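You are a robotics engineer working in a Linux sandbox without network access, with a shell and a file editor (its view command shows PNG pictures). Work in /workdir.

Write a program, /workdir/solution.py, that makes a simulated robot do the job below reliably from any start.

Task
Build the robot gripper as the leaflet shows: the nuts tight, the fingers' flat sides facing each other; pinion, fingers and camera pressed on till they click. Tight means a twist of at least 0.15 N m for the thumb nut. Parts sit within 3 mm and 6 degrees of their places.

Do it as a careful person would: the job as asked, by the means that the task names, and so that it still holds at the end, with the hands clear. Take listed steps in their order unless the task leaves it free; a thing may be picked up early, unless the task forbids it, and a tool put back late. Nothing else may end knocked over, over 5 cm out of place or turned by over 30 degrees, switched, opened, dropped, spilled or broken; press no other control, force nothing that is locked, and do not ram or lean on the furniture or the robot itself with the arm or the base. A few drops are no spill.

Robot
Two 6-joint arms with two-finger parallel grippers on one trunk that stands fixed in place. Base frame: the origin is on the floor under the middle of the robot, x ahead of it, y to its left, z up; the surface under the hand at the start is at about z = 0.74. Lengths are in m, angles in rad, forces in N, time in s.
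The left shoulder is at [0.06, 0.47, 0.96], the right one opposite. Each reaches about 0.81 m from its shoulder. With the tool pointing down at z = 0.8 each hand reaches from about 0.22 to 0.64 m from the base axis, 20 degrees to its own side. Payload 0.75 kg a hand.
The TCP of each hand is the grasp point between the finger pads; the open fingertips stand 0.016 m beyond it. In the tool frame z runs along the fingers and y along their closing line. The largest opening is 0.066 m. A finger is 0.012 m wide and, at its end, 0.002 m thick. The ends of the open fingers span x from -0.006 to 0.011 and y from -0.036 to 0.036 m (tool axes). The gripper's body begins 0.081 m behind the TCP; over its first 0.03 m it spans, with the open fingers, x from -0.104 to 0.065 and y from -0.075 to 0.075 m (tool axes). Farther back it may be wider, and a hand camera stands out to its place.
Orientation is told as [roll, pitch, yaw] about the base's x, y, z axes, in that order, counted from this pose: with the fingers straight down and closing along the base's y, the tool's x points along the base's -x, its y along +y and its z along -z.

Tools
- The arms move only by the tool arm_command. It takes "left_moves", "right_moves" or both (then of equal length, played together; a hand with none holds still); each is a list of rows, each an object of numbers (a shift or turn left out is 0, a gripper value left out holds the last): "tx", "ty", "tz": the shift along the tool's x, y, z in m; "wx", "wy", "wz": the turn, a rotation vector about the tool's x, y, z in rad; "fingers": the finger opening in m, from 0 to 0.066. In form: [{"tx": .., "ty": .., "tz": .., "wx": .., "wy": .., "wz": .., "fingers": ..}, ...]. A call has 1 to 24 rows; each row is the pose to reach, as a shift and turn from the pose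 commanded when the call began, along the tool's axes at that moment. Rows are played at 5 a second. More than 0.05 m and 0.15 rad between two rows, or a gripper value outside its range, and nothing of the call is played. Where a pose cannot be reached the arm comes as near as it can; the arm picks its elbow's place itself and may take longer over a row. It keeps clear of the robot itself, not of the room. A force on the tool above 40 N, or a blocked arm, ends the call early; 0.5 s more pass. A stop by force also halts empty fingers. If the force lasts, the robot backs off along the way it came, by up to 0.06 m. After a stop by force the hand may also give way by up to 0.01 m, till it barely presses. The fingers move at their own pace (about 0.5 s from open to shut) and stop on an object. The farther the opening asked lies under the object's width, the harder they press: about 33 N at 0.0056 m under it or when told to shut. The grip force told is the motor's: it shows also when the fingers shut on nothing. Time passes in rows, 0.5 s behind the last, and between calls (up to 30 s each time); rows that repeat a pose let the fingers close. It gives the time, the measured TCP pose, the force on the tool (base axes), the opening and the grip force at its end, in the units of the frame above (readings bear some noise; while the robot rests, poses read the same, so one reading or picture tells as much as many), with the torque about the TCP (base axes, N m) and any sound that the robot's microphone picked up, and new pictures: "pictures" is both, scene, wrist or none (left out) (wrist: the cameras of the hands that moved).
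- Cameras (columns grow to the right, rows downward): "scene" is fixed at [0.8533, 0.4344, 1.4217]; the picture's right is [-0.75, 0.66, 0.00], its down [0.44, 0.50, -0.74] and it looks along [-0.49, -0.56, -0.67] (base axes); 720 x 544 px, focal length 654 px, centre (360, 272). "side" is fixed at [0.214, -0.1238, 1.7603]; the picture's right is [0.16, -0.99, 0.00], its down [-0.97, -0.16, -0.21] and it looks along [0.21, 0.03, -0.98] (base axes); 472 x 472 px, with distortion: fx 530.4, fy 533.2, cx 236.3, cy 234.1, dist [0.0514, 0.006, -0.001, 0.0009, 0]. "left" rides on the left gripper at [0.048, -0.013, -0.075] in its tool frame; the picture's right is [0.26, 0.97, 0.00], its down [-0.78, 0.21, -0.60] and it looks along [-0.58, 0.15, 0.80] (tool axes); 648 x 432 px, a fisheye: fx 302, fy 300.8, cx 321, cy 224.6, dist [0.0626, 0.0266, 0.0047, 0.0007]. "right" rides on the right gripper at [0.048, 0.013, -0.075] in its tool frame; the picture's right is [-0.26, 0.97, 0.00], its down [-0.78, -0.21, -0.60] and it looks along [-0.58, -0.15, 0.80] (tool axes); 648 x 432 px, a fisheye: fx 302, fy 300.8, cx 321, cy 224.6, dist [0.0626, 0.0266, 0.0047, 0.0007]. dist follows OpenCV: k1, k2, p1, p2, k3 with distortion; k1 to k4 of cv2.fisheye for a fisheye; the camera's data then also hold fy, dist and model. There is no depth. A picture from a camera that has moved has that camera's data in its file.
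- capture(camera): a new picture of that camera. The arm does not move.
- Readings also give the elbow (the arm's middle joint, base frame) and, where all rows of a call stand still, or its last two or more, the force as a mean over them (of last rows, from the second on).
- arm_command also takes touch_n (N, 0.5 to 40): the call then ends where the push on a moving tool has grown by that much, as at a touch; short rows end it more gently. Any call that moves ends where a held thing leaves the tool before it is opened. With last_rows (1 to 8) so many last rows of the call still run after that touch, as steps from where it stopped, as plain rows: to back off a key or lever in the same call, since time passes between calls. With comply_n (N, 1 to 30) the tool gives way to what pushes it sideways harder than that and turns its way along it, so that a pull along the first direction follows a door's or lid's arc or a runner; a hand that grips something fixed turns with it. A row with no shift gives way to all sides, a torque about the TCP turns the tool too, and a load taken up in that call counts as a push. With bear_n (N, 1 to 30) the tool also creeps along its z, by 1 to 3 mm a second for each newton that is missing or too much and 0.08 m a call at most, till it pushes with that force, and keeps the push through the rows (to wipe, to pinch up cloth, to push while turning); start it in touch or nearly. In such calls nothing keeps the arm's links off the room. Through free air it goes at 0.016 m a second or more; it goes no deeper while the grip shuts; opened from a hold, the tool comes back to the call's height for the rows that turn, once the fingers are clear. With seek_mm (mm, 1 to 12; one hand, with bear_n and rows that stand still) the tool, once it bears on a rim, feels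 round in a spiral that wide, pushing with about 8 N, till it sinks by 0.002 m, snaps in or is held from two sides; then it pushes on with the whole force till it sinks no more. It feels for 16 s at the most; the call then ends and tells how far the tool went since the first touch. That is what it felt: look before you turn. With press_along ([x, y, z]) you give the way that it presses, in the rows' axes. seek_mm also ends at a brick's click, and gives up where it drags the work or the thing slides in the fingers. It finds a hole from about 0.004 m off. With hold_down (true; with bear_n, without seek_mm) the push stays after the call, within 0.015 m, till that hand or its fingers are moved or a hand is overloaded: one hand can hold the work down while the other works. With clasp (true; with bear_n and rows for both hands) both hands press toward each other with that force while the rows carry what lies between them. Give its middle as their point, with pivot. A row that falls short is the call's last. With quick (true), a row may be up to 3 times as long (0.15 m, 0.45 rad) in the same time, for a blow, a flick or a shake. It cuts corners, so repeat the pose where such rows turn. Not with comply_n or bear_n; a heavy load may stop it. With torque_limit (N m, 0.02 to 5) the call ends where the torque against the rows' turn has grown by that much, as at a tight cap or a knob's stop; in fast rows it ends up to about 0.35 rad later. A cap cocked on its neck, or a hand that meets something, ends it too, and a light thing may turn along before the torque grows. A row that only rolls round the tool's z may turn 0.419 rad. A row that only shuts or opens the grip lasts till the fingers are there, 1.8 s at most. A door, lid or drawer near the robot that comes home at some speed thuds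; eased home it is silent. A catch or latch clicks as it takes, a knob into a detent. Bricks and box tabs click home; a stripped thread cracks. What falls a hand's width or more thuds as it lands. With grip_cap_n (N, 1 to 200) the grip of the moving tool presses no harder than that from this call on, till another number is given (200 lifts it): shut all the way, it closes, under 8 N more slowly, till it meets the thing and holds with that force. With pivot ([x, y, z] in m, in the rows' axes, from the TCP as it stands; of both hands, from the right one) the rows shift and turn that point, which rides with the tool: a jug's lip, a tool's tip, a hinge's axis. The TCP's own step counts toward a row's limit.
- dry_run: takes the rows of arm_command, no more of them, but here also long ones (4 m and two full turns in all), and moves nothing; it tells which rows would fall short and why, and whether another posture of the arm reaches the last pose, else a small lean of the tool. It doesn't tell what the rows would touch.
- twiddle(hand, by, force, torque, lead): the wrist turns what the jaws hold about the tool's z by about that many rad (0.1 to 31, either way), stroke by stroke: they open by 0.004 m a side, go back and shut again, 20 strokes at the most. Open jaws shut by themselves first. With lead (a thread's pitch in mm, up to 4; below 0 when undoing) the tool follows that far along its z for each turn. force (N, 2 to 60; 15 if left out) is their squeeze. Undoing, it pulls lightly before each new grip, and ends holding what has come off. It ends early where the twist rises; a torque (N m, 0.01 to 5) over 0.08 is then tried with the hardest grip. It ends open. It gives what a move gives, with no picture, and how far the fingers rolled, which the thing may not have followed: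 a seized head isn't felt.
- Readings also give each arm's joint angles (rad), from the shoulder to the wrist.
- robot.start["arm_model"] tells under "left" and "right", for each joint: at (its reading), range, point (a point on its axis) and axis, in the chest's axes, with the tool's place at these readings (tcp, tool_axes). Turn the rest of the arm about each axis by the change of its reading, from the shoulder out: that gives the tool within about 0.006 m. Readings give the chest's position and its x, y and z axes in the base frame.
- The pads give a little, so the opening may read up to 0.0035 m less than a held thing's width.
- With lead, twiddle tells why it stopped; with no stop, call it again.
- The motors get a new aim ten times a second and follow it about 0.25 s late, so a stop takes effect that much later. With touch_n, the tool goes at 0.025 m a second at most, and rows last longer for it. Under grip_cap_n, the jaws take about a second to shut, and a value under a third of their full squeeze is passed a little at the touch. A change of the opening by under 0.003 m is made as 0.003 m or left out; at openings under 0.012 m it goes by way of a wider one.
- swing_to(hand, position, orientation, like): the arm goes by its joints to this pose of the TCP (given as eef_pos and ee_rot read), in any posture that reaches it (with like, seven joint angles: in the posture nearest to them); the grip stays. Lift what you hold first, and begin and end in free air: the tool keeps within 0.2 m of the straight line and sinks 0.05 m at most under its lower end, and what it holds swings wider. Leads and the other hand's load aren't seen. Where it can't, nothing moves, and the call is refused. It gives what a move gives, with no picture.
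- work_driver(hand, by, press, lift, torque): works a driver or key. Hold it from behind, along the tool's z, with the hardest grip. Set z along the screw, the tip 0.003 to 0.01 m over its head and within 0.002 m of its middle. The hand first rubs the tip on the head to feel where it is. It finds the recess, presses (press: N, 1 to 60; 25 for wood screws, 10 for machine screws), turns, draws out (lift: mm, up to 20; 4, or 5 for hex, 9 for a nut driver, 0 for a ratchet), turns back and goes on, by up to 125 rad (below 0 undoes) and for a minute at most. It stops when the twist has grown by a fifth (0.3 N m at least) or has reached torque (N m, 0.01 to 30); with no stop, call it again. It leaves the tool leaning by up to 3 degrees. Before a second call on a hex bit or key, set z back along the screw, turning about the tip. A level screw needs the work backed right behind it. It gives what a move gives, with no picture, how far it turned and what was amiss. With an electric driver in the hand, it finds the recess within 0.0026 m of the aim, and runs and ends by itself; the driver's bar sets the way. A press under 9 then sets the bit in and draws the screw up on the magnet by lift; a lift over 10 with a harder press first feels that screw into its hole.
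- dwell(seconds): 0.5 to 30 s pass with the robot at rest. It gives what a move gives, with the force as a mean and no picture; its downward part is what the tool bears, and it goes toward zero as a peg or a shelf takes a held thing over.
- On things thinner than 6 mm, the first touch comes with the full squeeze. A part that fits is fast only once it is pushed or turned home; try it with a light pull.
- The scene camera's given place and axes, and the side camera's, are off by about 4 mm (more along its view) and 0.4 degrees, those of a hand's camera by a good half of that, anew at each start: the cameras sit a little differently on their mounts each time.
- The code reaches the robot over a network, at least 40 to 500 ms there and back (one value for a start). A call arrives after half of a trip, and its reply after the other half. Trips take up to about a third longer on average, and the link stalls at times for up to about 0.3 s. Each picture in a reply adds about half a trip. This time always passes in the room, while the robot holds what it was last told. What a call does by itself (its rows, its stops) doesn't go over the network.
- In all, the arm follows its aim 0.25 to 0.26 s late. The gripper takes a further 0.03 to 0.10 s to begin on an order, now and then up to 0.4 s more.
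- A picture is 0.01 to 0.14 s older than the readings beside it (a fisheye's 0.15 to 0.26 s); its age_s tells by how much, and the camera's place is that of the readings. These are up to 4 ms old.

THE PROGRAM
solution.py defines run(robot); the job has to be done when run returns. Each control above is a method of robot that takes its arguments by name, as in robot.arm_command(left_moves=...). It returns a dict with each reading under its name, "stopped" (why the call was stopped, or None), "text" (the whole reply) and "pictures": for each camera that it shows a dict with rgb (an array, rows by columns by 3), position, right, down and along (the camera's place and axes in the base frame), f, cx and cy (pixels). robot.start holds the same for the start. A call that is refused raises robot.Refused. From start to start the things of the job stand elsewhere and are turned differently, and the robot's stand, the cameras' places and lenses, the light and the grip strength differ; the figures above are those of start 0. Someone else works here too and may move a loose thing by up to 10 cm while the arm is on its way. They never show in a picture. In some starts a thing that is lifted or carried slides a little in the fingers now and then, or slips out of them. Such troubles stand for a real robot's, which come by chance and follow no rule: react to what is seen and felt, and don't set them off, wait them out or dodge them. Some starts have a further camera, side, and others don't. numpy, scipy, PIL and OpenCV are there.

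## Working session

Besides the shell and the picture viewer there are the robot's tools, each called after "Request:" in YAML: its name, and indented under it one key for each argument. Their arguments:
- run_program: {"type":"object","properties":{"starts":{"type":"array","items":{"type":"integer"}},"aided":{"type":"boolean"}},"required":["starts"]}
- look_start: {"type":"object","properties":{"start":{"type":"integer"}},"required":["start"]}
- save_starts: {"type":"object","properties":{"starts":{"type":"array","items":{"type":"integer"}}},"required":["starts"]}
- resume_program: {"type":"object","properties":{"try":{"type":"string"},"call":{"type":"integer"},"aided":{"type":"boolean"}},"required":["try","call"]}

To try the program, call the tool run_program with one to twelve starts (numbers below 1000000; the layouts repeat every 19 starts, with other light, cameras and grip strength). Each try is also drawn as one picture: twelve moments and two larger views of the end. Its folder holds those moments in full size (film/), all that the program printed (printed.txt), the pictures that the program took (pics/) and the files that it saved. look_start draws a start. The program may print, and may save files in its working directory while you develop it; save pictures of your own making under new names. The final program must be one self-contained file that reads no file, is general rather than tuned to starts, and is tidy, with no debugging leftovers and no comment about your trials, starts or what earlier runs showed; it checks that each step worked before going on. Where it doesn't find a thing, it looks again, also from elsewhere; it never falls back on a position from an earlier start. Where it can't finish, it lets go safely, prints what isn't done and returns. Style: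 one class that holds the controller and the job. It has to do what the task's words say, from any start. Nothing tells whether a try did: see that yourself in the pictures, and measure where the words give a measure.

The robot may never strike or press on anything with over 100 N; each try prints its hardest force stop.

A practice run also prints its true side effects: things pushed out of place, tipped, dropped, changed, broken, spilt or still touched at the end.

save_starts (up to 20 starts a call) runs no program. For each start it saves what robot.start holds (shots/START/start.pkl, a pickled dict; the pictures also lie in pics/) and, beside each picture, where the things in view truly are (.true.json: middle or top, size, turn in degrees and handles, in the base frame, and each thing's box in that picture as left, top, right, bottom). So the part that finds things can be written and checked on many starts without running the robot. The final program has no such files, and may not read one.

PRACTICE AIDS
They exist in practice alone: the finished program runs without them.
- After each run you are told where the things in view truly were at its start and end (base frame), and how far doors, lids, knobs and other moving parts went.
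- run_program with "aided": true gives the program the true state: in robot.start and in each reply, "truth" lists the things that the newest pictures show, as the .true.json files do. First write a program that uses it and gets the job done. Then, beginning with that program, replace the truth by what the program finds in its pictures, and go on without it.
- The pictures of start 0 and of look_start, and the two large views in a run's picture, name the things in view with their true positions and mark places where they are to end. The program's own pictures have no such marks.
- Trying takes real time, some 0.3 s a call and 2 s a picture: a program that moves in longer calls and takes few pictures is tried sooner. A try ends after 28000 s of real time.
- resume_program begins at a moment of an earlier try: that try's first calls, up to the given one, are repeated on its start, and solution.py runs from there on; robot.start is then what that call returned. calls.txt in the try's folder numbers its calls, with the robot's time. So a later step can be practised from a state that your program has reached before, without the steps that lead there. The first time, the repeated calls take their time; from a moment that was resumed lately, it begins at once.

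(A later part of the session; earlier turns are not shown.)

Request:
run_program:
  starts: [115,117,118,121,123,124,125,126,132,135,138,148]

```text
start 115: the program ran to its end; ended at 1721 s after 656 calls; force stops 0; side effects: none; picture: runs/047_start115/film.png
truly, at the start (base frame, m): servo middle [0.569, 0.023, 0.776], turned -12.0 degrees; rack track middle [0.39, 0.254, 0.758], turned 120.0 degrees; rack middle [0.366, -0.229, 0.763], turned -174.0 degrees; keeper strip middle [0.506, 0.215, 0.764], turned -90.0 degrees; fingertip pad middle [0.484, -0.101, 0.761], turned -32.0 degrees; rack middle [0.313, -0.333, 0.763], turned 71.0 degrees; keeper strip middle [0.552, 0.215, 0.764], turned -90.0 degrees; fingertip pad middle [0.385, -0.29, 0.761], turned 174.0 degrees; pinion middle [0.362, 0.382, 0.748], turned -176.0 degrees; finger middle [0.433, -0.155, 0.782], turned -90.0 degrees; finger middle [0.433, -0.21, 0.782], turned -90.0 degrees; thumb nut middle [0.468, -0.373, 0.748], turned 99.0 degrees; thumb nut middle [0.576, -0.174, 0.758], turned -94.0 degrees; thumb nut middle [0.557, -0.075, 0.758], turned -79.0 degrees; thumb nut middle [0.507, -0.344, 0.758], turned 103.0 degrees; wrist camera middle [0.416, 0.124, 0.771], turned -71.0 degrees
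truly, at the end (base frame, m): servo middle [0.464, -0.011, 0.782], turned -90.0 degrees; rack track middle [0.464, 0.0, 0.8], turned -90.0 degrees; rack middle [0.468, -0.01, 0.811], turned 90.0 degrees; keeper strip middle [0.487, 0.0, 0.809], turned -91.0 degrees; fingertip pad middle [0.464, -0.027, 0.874], turned -90.0 degrees; rack middle [0.459, 0.011, 0.811], turned -90.0 degrees; keeper strip middle [0.442, -0.001, 0.809], turned 90.0 degrees; fingertip pad middle [0.464, 0.028, 0.874], turned 90.0 degrees; pinion middle [0.464, 0.0, 0.809], turned 30.0 degrees; finger middle [0.464, -0.031, 0.848], turned 90.0 degrees; finger middle [0.464, 0.032, 0.848], turned -90.0 degrees; thumb nut middle [0.442, -0.062, 0.819], turned 120.0 degrees; thumb nut middle [0.487, -0.062, 0.819], turned -65.0 degrees; thumb nut middle [0.487, 0.062, 0.819], turned -84.0 degrees; thumb nut middle [0.442, 0.062, 0.819], turned 97.0 degrees; wrist camera middle [0.415, 0.0, 0.781], turned -90.0 degrees

start 117: the program ran to its end; ended at 1747 s after 692 calls; force stops 0; side effects: none; picture: runs/047_start117/film.png
truly, at the start (base frame, m): servo middle [0.423, 0.075, 0.776], turned 177.0 degrees; rack track middle [0.33, 0.123, 0.758], turned -90.0 degrees; rack middle [0.326, -0.254, 0.763], turned 150.0 degrees; keeper strip middle [0.506, 0.165, 0.764], turned -90.0 degrees; fingertip pad middle [0.376, -0.324, 0.761], turned 41.0 degrees; rack middle [0.367, -0.158, 0.763], turned -1.0 degrees; keeper strip middle [0.552, 0.165, 0.764], turned -90.0 degrees; fingertip pad middle [0.558, -0.357, 0.761], turned -171.0 degrees; pinion middle [0.5, 0.284, 0.758], turned 6.0 degrees; finger middle [0.433, -0.205, 0.782], turned -90.0 degrees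; finger middle [0.433, -0.26, 0.782], turned -90.0 degrees; thumb nut middle [0.314, -0.399, 0.758], turned -112.0 degrees; thumb nut middle [0.501, -0.162, 0.758], turned -11.0 degrees; thumb nut middle [0.369, -0.101, 0.758], turned -106.0 degrees; thumb nut middle [0.588, -0.21, 0.751], turned 119.0 degrees; wrist camera middle [0.461, 0.197, 0.771], turned -116.0 degrees
truly, at the end (base frame, m): servo middle [0.463, -0.061, 0.782], turned -90.0 degrees; rack track middle [0.464, -0.051, 0.8], turned -89.0 degrees; rack middle [0.459, -0.041, 0.811], turned -89.0 degrees; keeper strip middle [0.486, -0.05, 0.809], turned -90.0 degrees; fingertip pad middle [0.464, -0.078, 0.874], turned -91.0 degrees; rack middle [0.468, -0.061, 0.811], turned 91.0 degrees; keeper strip middle [0.441, -0.05, 0.809], turned -90.0 degrees; fingertip pad middle [0.463, -0.024, 0.874], turned 90.0 degrees; pinion middle [0.463, -0.05, 0.809], turned 85.0 degrees; finger middle [0.464, -0.082, 0.848], turned 90.0 degrees; finger middle [0.463, -0.02, 0.848], turned -90.0 degrees; thumb nut middle [0.441, -0.113, 0.819], turned -142.0 degrees; thumb nut middle [0.486, -0.112, 0.819], turned 0.0 degrees; thumb nut middle [0.486, 0.012, 0.819], turned -85.0 degrees; thumb nut middle [0.441, 0.011, 0.819], turned 121.0 degrees; wrist camera middle [0.414, -0.051, 0.781], turned 90.0 degrees

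start 118: the program ran to its end; ended at 1787 s after 704 calls; force stops 0; side effects: none; picture: runs/047_start118/film.png
truly, at the start (base frame, m): servo middle [0.566, 0.21, 0.776], turned -162.0 degrees; rack track middle [0.39, 0.471, 0.757], turned 75.0 degrees; rack middle [0.373, -0.065, 0.763], turned 100.0 degrees; keeper strip middle [0.506, 0.315, 0.764], turned -90.0 degrees; fingertip pad middle [0.533, 0.075, 0.761], turned 82.0 degrees; rack middle [0.324, 0.08, 0.763], turned -128.0 degrees; keeper strip middle [0.552, 0.315, 0.764], turned -90.0 degrees; fingertip pad middle [0.324, -0.16, 0.761], turned -101.0 degrees; pinion middle [0.52, 0.422, 0.758], turned -47.0 degrees; finger middle [0.433, -0.055, 0.782], turned -90.0 degrees; finger middle [0.433, -0.11, 0.782], turned -90.0 degrees; thumb nut middle [0.416, 0.0, 0.758], turned 85.0 degrees; thumb nut middle [0.476, -0.197, 0.758], turned 18.0 degrees; thumb nut middle [0.47, -0.094, 0.758], turned -18.0 degrees; thumb nut middle [0.289, -0.09, 0.758], turned 172.0 degrees; wrist camera middle [0.413, 0.311, 0.771], turned 138.0 degrees
truly, at the end (base frame, m): servo middle [0.464, 0.088, 0.782], turned -90.0 degrees; rack track middle [0.465, 0.099, 0.8], turned -90.0 degrees; rack middle [0.46, 0.11, 0.811], turned -90.0 degrees; keeper strip middle [0.487, 0.099, 0.809], turned 90.0 degrees; fingertip pad middle [0.465, 0.072, 0.874], turned 90.0 degrees; rack middle [0.469, 0.088, 0.811], turned 90.0 degrees; keeper strip middle [0.442, 0.099, 0.809], turned -90.0 degrees; fingertip pad middle [0.465, 0.126, 0.874], turned -90.0 degrees; pinion middle [0.464, 0.099, 0.809], turned -49.0 degrees; finger middle [0.465, 0.067, 0.848], turned 90.0 degrees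; finger middle [0.465, 0.131, 0.848], turned -90.0 degrees; thumb nut middle [0.441, 0.037, 0.819], turned 92.0 degrees; thumb nut middle [0.442, 0.161, 0.819], turned 1.0 degrees; thumb nut middle [0.487, 0.161, 0.819], turned -47.0 degrees; thumb nut middle [0.486, 0.037, 0.819], turned 167.0 degrees; wrist camera middle [0.415, 0.099, 0.781], turned 91.0 degrees

start 121: the program ran to its end; ended at 1615 s after 602 calls; force stops 0; side effects: none; picture: runs/047_start121/film.png
truly, at the start (base frame, m): servo middle [0.31, -0.126, 0.776], turned -43.0 degrees; rack track middle [0.298, 0.065, 0.758], turned -90.0 degrees; rack middle [0.418, -0.506, 0.757], turned 125.0 degrees; keeper strip middle [0.456, 0.065, 0.764], turned -90.0 degrees; fingertip pad middle [0.258, -0.329, 0.761], turned 156.0 degrees; rack middle [0.559, -0.446, 0.754], turned -46.0 degrees; keeper strip middle [0.502, 0.065, 0.764], turned -90.0 degrees; fingertip pad middle [0.295, -0.396, 0.761], turned -94.0 degrees; pinion middle [0.471, -0.058, 0.758], turned -67.0 degrees; finger middle [0.383, -0.305, 0.782], turned -90.0 degrees; finger middle [0.383, -0.36, 0.782], turned -90.0 degrees; thumb nut middle [0.344, -0.399, 0.758], turned -9.0 degrees; thumb nut middle [0.508, -0.191, 0.758], turned -15.0 degrees; thumb nut middle [0.475, -0.116, 0.758], turned 40.0 degrees; thumb nut middle [0.303, -0.197, 0.758], turned -84.0 degrees; wrist camera middle [0.306, 0.191, 0.771], turned 28.0 degrees
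truly, at the end (base frame, m): servo middle [0.414, -0.16, 0.782], turned -90.0 degrees; rack track middle [0.414, -0.148, 0.8], turned -90.0 degrees; rack middle [0.409, -0.138, 0.811], turned -90.0 degrees; keeper strip middle [0.436, -0.149, 0.809], turned -90.0 degrees; fingertip pad middle [0.414, -0.177, 0.874], turned 90.0 degrees; rack middle [0.418, -0.16, 0.811], turned 90.0 degrees; keeper strip middle [0.391, -0.148, 0.809], turned -90.0 degrees; fingertip pad middle [0.413, -0.121, 0.874], turned -90.0 degrees; pinion middle [0.414, -0.149, 0.809], turned -64.0 degrees; finger middle [0.414, -0.181, 0.848], turned 90.0 degrees; finger middle [0.414, -0.117, 0.848], turned -90.0 degrees; thumb nut middle [0.391, -0.211, 0.819], turned -32.0 degrees; thumb nut middle [0.436, -0.087, 0.819], turned 24.0 degrees; thumb nut middle [0.391, -0.087, 0.819], turned 104.0 degrees; thumb nut middle [0.436, -0.211, 0.819], turned -82.0 degrees; wrist camera middle [0.364, -0.149, 0.781], turned -90.0 degrees

start 123: the program ran to its end; ended at 1858 s after 651 calls; force stops 0; side effects: none; picture: runs/047_start123/film.png
truly, at the start (base frame, m): servo middle [0.481, 0.228, 0.776], turned -98.0 degrees; rack track middle [0.298, 0.115, 0.758], turned -90.0 degrees; rack middle [0.54, -0.4, 0.763], turned -8.0 degrees; keeper strip middle [0.456, 0.115, 0.764], turned -90.0 degrees; fingertip pad middle [0.501, -0.085, 0.761], turned 163.0 degrees; rack middle [0.454, -0.297, 0.763], turned 11.0 degrees; keeper strip middle [0.502, 0.115, 0.764], turned -90.0 degrees; fingertip pad middle [0.271, -0.341, 0.761], turned -10.0 degrees; pinion middle [0.323, 0.255, 0.758], turned -167.0 degrees; finger middle [0.383, -0.255, 0.782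], turned -90.0 degrees; finger middle [0.383, -0.31, 0.782], turned -90.0 degrees; thumb nut middle [0.281, -0.108, 0.758], turned -57.0 degrees; thumb nut middle [0.522, -0.331, 0.758], turned 19.0 degrees; thumb nut middle [0.343, -0.211, 0.758], turned -151.0 degrees; thumb nut middle [0.306, -0.299, 0.758], turned -55.0 degrees; wrist camera middle [0.375, 0.134, 0.771], turned 13.0 degrees
truly, at the end (base frame, m): servo middle [0.414, -0.11, 0.782], turned -91.0 degrees; rack track middle [0.415, -0.099, 0.8], turned -90.0 degrees; rack middle [0.41, -0.089, 0.811], turned -90.0 degrees; keeper strip middle [0.437, -0.099, 0.809], turned -90.0 degrees; fingertip pad middle [0.415, -0.127, 0.874], turned 90.0 degrees; rack middle [0.419, -0.11, 0.811], turned 90.0 degrees; keeper strip middle [0.391, -0.098, 0.809], turned -90.0 degrees; fingertip pad middle [0.415, -0.072, 0.874], turned -90.0 degrees; pinion middle [0.414, -0.099, 0.809], turned -91.0 degrees; finger middle [0.415, -0.131, 0.848], turned 90.0 degrees; finger middle [0.415, -0.068, 0.848], turned -90.0 degrees; thumb nut middle [0.437, -0.037, 0.819], turned 92.0 degrees; thumb nut middle [0.392, -0.161, 0.819], turned 32.0 degrees; thumb nut middle [0.437, -0.161, 0.819], turned -142.0 degrees; thumb nut middle [0.392, -0.037, 0.819], turned -75.0 degrees; wrist camera middle [0.365, -0.099, 0.781], turned -90.0 degrees

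start 124: the program ran to its end; ended at 2153 s after 794 calls; force stops 0; side effects: none; picture: runs/047_start124/film.png
truly, at the start (base frame, m): servo middle [0.378, 0.052, 0.776], turned 35.0 degrees; rack track middle [0.426, 0.402, 0.758], turned -102.0 degrees; rack middle [0.384, -0.179, 0.763], turned -19.0 degrees; keeper strip middle [0.556, 0.265, 0.764], turned -90.0 degrees; fingertip pad middle [0.405, -0.03, 0.761], turned -58.0 degrees; rack middle [0.398, -0.297, 0.763], turned -123.0 degrees; keeper strip middle [0.602, 0.265, 0.764], turned -90.0 degrees; fingertip pad middle [0.397, -0.062, 0.761], turned 84.0 degrees; pinion middle [0.376, 0.157, 0.758], turned -113.0 degrees; finger middle [0.483, -0.105, 0.782], turned -90.0 degrees; finger middle [0.483, -0.16, 0.782], turned -90.0 degrees; thumb nut middle [0.618, 0.012, 0.758], turned 161.0 degrees; thumb nut middle [0.426, -0.113, 0.758], turned -83.0 degrees; thumb nut middle [0.618, -0.166, 0.758], turned -13.0 degrees; thumb nut middle [0.622, -0.269, 0.758], turned 139.0 degrees; wrist camera middle [0.622, 0.142, 0.771], turned -139.0 degrees
truly, at the end (base frame, m): servo middle [0.514, 0.04, 0.782], turned -90.0 degrees; rack track middle [0.514, 0.051, 0.8], turned -90.0 degrees; rack middle [0.519, 0.039, 0.811], turned 89.0 degrees; keeper strip middle [0.537, 0.051, 0.809], turned -90.0 degrees; fingertip pad middle [0.514, 0.023, 0.874], turned -90.0 degrees; rack middle [0.51, 0.061, 0.811], turned -90.0 degrees; keeper strip middle [0.492, 0.051, 0.809], turned -90.0 degrees; fingertip pad middle [0.515, 0.077, 0.874], turned 90.0 degrees; pinion middle [0.515, 0.051, 0.809], turned -54.0 degrees; finger middle [0.514, 0.018, 0.848], turned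 89.0 degrees; finger middle [0.514, 0.082, 0.848], turned -89.0 degrees; thumb nut middle [0.537, 0.113, 0.819], turned 127.0 degrees; thumb nut middle [0.537, -0.011, 0.819], turned -21.0 degrees; thumb nut middle [0.492, -0.011, 0.819], turned 59.0 degrees; thumb nut middle [0.492, 0.113, 0.819], turned -147.0 degrees; wrist camera middle [0.465, 0.051, 0.781], turned -90.0 degrees

start 125: the program ran to its end; ended at 2087 s after 694 calls; force stops 0; side effects: none; picture: runs/047_start125/film.png
truly, at the start (base frame, m): servo middle [0.373, 0.054, 0.776], turned 89.0 degrees; rack track middle [0.331, 0.192, 0.758], turned -100.0 degrees; rack middle [0.321, -0.012, 0.763], turned 166.0 degrees; keeper strip middle [0.506, 0.315, 0.764], turned -90.0 degrees; fingertip pad middle [0.324, 0.069, 0.761], turned 119.0 degrees; rack middle [0.347, -0.235, 0.763], turned -156.0 degrees; keeper strip middle [0.552, 0.315, 0.764], turned -90.0 degrees; fingertip pad middle [0.372, -0.077, 0.761], turned 166.0 degrees; pinion middle [0.558, 0.479, 0.748], turned -78.0 degrees; finger middle [0.433, -0.055, 0.782], turned -90.0 degrees; finger middle [0.433, -0.11, 0.782], turned -90.0 degrees; thumb nut middle [0.489, -0.004, 0.758], turned -155.0 degrees; thumb nut middle [0.523, -0.275, 0.75], turned 3.0 degrees; thumb nut middle [0.307, -0.151, 0.758], turned -160.0 degrees; thumb nut middle [0.474, -0.147, 0.758], turned -164.0 degrees; wrist camera middle [0.458, 0.293, 0.771], turned -42.0 degrees
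truly, at the end (base frame, m): servo middle [0.464, 0.088, 0.782], turned -90.0 degrees; rack track middle [0.465, 0.099, 0.8], turned 90.0 degrees; rack middle [0.469, 0.089, 0.811], turned 90.0 degrees; keeper strip middle [0.487, 0.1, 0.809], turned 90.0 degrees; fingertip pad middle [0.465, 0.072, 0.874], turned -90.0 degrees; rack middle [0.46, 0.11, 0.811], turned -90.0 degrees; keeper strip middle [0.442, 0.1, 0.809], turned -90.0 degrees; fingertip pad middle [0.464, 0.127, 0.874], turned 90.0 degrees; pinion middle [0.464, 0.099, 0.809], turned 44.0 degrees; finger middle [0.465, 0.068, 0.848], turned 90.0 degrees; finger middle [0.465, 0.131, 0.848], turned -90.0 degrees; thumb nut middle [0.487, 0.161, 0.819], turned -131.0 degrees; thumb nut middle [0.442, 0.161, 0.819], turned -90.0 degrees; thumb nut middle [0.486, 0.037, 0.819], turned -97.0 degrees; thumb nut middle [0.441, 0.037, 0.819], turned -175.0 degrees; wrist camera middle [0.415, 0.1, 0.781], turned -90.0 degrees

start 126: the program ran to its end; ended at 2028 s after 694 calls; force stops 0; side effects: none; picture: runs/047_start126/film.png
truly, at the start (base frame, m): servo middle [0.32, 0.038, 0.776], turned -15.0 degrees; rack track middle [0.376, 0.191, 0.758], turned -49.0 degrees; rack middle [0.531, 0.017, 0.763], turned 60.0 degrees; keeper strip middle [0.506, 0.215, 0.764], turned -90.0 degrees; fingertip pad middle [0.307, -0.347, 0.761], turned 13.0 degrees; rack middle [0.298, -0.093, 0.763], turned 89.0 degrees; keeper strip middle [0.552, 0.215, 0.764], turned -90.0 degrees; fingertip pad middle [0.472, -0.111, 0.761], turned -56.0 degrees; pinion middle [0.6, 0.104, 0.748], turned 124.0 degrees; finger middle [0.433, -0.155, 0.782], turned -90.0 degrees;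 finger middle [0.433, -0.21, 0.782], turned -90.0 degrees; thumb nut middle [0.46, -0.337, 0.758], turned 35.0 degrees; thumb nut middle [0.548, -0.229, 0.758], turned -22.0 degrees; thumb nut middle [0.383, -0.123, 0.758], turned -115.0 degrees; thumb nut middle [0.62, -0.337, 0.748], turned 36.0 degrees; wrist camera middle [0.531, 0.322, 0.771], turned 163.0 degrees
truly, at the end (base frame, m): servo middle [0.463, -0.011, 0.782], turned -90.0 degrees; rack track middle [0.464, 0.0, 0.8], turned 90.0 degrees; rack middle [0.459, 0.01, 0.811], turned -90.0 degrees; keeper strip middle [0.486, 0.0, 0.809], turned 90.0 degrees; fingertip pad middle [0.464, 0.027, 0.874], turned -90.0 degrees; rack middle [0.468, -0.011, 0.811], turned 90.0 degrees; keeper strip middle [0.442, 0.0, 0.809], turned -90.0 degrees; fingertip pad middle [0.464, -0.028, 0.874], turned -90.0 degrees; pinion middle [0.463, 0.0, 0.809], turned -15.0 degrees; finger middle [0.464, -0.032, 0.848], turned 90.0 degrees; finger middle [0.464, 0.031, 0.848], turned -90.0 degrees; thumb nut middle [0.441, 0.062, 0.819], turned 171.0 degrees; thumb nut middle [0.486, -0.062, 0.819], turned -40.0 degrees; thumb nut middle [0.486, 0.062, 0.819], turned -96.0 degrees; thumb nut middle [0.441, -0.062, 0.819], turned 143.0 degrees; wrist camera middle [0.415, 0.0, 0.78], turned 90.0 degrees

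start 132: the program ran to its end; ended at 1754 s after 652 calls; force stops 0; side effects: none; picture: runs/047_start132/film.png
truly, at the start (base frame, m): servo middle [0.353, 0.353, 0.776], turned 156.0 degrees; rack track middle [0.349, 0.18, 0.758], turned -113.0 degrees; rack middle [0.56, -0.225, 0.763], turned 153.0 degrees; keeper strip middle [0.506, 0.215, 0.764], turned -90.0 degrees; fingertip pad middle [0.37, -0.031, 0.761], turned -169.0 degrees; rack middle [0.313, -0.365, 0.763], turned 108.0 degrees; keeper strip middle [0.552, 0.215, 0.764], turned -90.0 degrees; fingertip pad middle [0.444, -0.28, 0.761], turned 59.0 degrees; pinion middle [0.603, 0.114, 0.748], turned 59.0 degrees; finger middle [0.433, -0.155, 0.782], turned -90.0 degrees; finger middle [0.433, -0.21, 0.782], turned -90.0 degrees; thumb nut middle [0.311, -0.294, 0.758], turned -112.0 degrees; thumb nut middle [0.373, -0.319, 0.758], turned 147.0 degrees; thumb nut middle [0.371, 0.051, 0.758], turned 30.0 degrees; thumb nut middle [0.364, -0.108, 0.758], turned -71.0 degrees; wrist camera middle [0.423, 0.291, 0.771], turned 42.0 degrees
truly, at the end (base frame, m): servo middle [0.464, -0.011, 0.782], turned -90.0 degrees; rack track middle [0.464, -0.001, 0.8], turned -90.0 degrees; rack middle [0.469, -0.01, 0.811], turned 90.0 degrees; keeper strip middle [0.486, -0.001, 0.809], turned 90.0 degrees; fingertip pad middle [0.464, -0.027, 0.874], turned -90.0 degrees; rack middle [0.459, 0.011, 0.811], turned -90.0 degrees; keeper strip middle [0.441, 0.001, 0.809], turned -90.0 degrees; fingertip pad middle [0.463, 0.027, 0.874], turned -90.0 degrees; pinion middle [0.464, 0.0, 0.809], turned -60.0 degrees; finger middle [0.464, -0.031, 0.848], turned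 90.0 degrees; finger middle [0.463, 0.032, 0.848], turned -91.0 degrees; thumb nut middle [0.441, 0.062, 0.819], turned 18.0 degrees; thumb nut middle [0.441, -0.062, 0.819], turned -179.0 degrees; thumb nut middle [0.486, 0.062, 0.819], turned -174.0 degrees; thumb nut middle [0.486, -0.062, 0.819], turned 86.0 degrees; wrist camera middle [0.415, 0.0, 0.781], turned 90.0 degrees

start 135: the program ran to its end; ended at 2158 s after 503 calls; force stops 0; side effects: none; picture: runs/047_start135/film.png
truly, at the start (base frame, m): servo middle [0.552, -0.09, 0.776], turned -47.0 degrees; rack track middle [0.325, -0.013, 0.758], turned 82.0 degrees; rack middle [0.355, -0.255, 0.763], turned 104.0 degrees; keeper strip middle [0.506, 0.115, 0.764], turned -90.0 degrees; fingertip pad middle [0.309, -0.353, 0.761], turned -86.0 degrees; rack middle [0.585, -0.407, 0.763], turned -22.0 degrees; keeper strip middle [0.552, 0.115, 0.764], turned -90.0 degrees; fingertip pad middle [0.594, -0.361, 0.749], turned 86.0 degrees; pinion middle [0.377, 0.191, 0.758], turned 111.0 degrees; finger middle [0.433, -0.255, 0.782], turned -90.0 degrees; finger middle [0.433, -0.31, 0.782], turned -90.0 degrees; thumb nut middle [0.497, -0.229, 0.758], turned -56.0 degrees; thumb nut middle [0.45, -0.418, 0.758], turned 49.0 degrees; thumb nut middle [0.488, -0.346, 0.758], turned 152.0 degrees; thumb nut middle [0.354, -0.444, 0.758], turned -118.0 degrees; wrist camera middle [0.491, 0.229, 0.771], turned -134.0 degrees
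truly, at the end (base frame, m): servo middle [0.552, -0.09, 0.776], turned -47.0 degrees; rack track middle [0.325, -0.013, 0.758], turned 82.0 degrees; rack middle [0.355, -0.255, 0.763], turned 104.0 degrees; keeper strip middle [0.506, 0.115, 0.764], turned -90.0 degrees; fingertip pad middle [0.309, -0.353, 0.761], turned -86.0 degrees; rack middle [0.585, -0.407, 0.763], turned -22.0 degrees; keeper strip middle [0.552, 0.115, 0.764], turned -90.0 degrees; fingertip pad middle [0.594, -0.361, 0.749], turned 86.0 degrees; pinion middle [0.377, 0.191, 0.758], turned 111.0 degrees; finger middle [0.433, -0.255, 0.782], turned -90.0 degrees; finger middle [0.433, -0.31, 0.782], turned -90.0 degrees; thumb nut middle [0.497, -0.229, 0.758], turned -56.0 degrees; thumb nut middle [0.45, -0.418, 0.758], turned 49.0 degrees; thumb nut middle [0.488, -0.346, 0.758], turned 152.0 degrees; thumb nut middle [0.354, -0.444, 0.758], turned -118.0 degrees; wrist camera middle [0.491, 0.229, 0.771], turned -134.0 degrees
Not done: servo, track, pinion, rack, rack, keeper, keeper, nut, nut, nut, nut, finger, finger, pad, pad, camera (no servo was found).

start 138: the program ran to its end; ended at 1646 s after 613 calls; force stops 0; side effects: none; picture: runs/047_start138/film.png
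truly, at the start (base frame, m): servo middle [0.444, 0.032, 0.776], turned -175.0 degrees; rack track middle [0.348, 0.213, 0.758], turned -101.0 degrees; rack middle [0.562, -0.385, 0.763], turned -75.0 degrees; keeper strip middle [0.506, 0.115, 0.764], turned -90.0 degrees; fingertip pad middle [0.344, -0.221, 0.761], turned -52.0 degrees; rack middle [0.465, -0.352, 0.763], turned 14.0 degrees; keeper strip middle [0.552, 0.115, 0.764], turned -90.0 degrees; fingertip pad middle [0.387, -0.36, 0.761], turned -72.0 degrees; pinion middle [0.457, 0.133, 0.758], turned -112.0 degrees; finger middle [0.433, -0.255, 0.782], turned -90.0 degrees; finger middle [0.433, -0.31, 0.782], turned -90.0 degrees; thumb nut middle [0.525, -0.213, 0.758], turned 46.0 degrees; thumb nut middle [0.554, -0.109, 0.758], turned -105.0 degrees; thumb nut middle [0.373, -0.448, 0.758], turned -84.0 degrees; thumb nut middle [0.321, -0.453, 0.758], turned -81.0 degrees; wrist camera middle [0.583, -0.039, 0.761], turned -86.0 degrees
truly, at the end (base frame, m): servo middle [0.463, -0.11, 0.782], turned -90.0 degrees; rack track middle [0.463, -0.099, 0.8], turned 90.0 degrees; rack middle [0.459, -0.087, 0.811], turned -90.0 degrees; keeper strip middle [0.51, -0.095, 0.752], turned -90.0 degrees; fingertip pad middle [0.463, -0.127, 0.874], turned -91.0 degrees; rack middle [0.468, -0.11, 0.811], turned 90.0 degrees; keeper strip middle [0.441, -0.099, 0.809], turned -90.0 degrees; fingertip pad middle [0.463, -0.07, 0.874], turned -90.0 degrees; pinion middle [0.463, -0.099, 0.809], turned -114.0 degrees; finger middle [0.463, -0.131, 0.848], turned 90.0 degrees; finger middle [0.464, -0.066, 0.848], turned -90.0 degrees; thumb nut middle [0.486, -0.161, 0.819], turned 39.0 degrees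; thumb nut middle [0.486, -0.037, 0.819], turned -19.0 degrees; thumb nut middle [0.441, -0.037, 0.819], turned 92.0 degrees; thumb nut middle [0.441, -0.161, 0.819], turned -99.0 degrees; wrist camera middle [0.415, -0.1, 0.78], turned -90.0 degrees

start 148: the program ran to its end; ended at 1876 s after 631 calls; force stops 0; side effects: none; picture: runs/047_start148/film.png
truly, at the start (base frame, m): servo middle [0.313, 0.136, 0.776], turned 119.0 degrees; rack track middle [0.336, 0.289, 0.758], turned -68.0 degrees; rack middle [0.32, 0.007, 0.763], turned -126.0 degrees; keeper strip middle [0.506, 0.215, 0.764], turned -90.0 degrees; fingertip pad middle [0.291, -0.29, 0.761], turned -46.0 degrees; rack middle [0.348, -0.095, 0.763], turned -43.0 degrees; keeper strip middle [0.552, 0.215, 0.764], turned -90.0 degrees; fingertip pad middle [0.391, -0.221, 0.761], turned -1.0 degrees; pinion middle [0.476, 0.341, 0.758], turned 102.0 degrees; finger middle [0.433, -0.155, 0.782], turned -90.0 degrees; finger middle [0.433, -0.21, 0.782], turned -90.0 degrees; thumb nut middle [0.47, -0.17, 0.758], turned 103.0 degrees; thumb nut middle [0.565, -0.184, 0.758], turned -147.0 degrees; thumb nut middle [0.557, -0.079, 0.758], turned -128.0 degrees; thumb nut middle [0.426, -0.357, 0.758], turned 45.0 degrees; wrist camera middle [0.363, 0.14, 0.771], turned -56.0 degrees
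truly, at the end (base frame, m): servo middle [0.464, -0.011, 0.782], turned -90.0 degrees; rack track middle [0.464, 0.0, 0.8], turned 90.0 degrees; rack middle [0.46, 0.009, 0.811], turned -90.0 degrees; keeper strip middle [0.486, 0.0, 0.809], turned -90.0 degrees; fingertip pad middle [0.464, 0.026, 0.874], turned -90.0 degrees; rack middle [0.468, -0.011, 0.811], turned 90.0 degrees; keeper strip middle [0.442, 0.0, 0.809], turned -90.0 degrees; fingertip pad middle [0.464, -0.028, 0.874], turned -90.0 degrees; pinion middle [0.464, 0.0, 0.809], turned -146.0 degrees; finger middle [0.464, -0.032, 0.848], turned 90.0 degrees; finger middle [0.464, 0.03, 0.848], turned -90.0 degrees; thumb nut middle [0.486, -0.062, 0.819], turned 169.0 degrees; thumb nut middle [0.441, 0.062, 0.819], turned -155.0 degrees; thumb nut middle [0.486, 0.062, 0.819], turned -176.0 degrees; thumb nut middle [0.441, -0.062, 0.819], turned -115.0 degrees; wrist camera middle [0.414, 0.0, 0.781], turned 90.0 degrees
```

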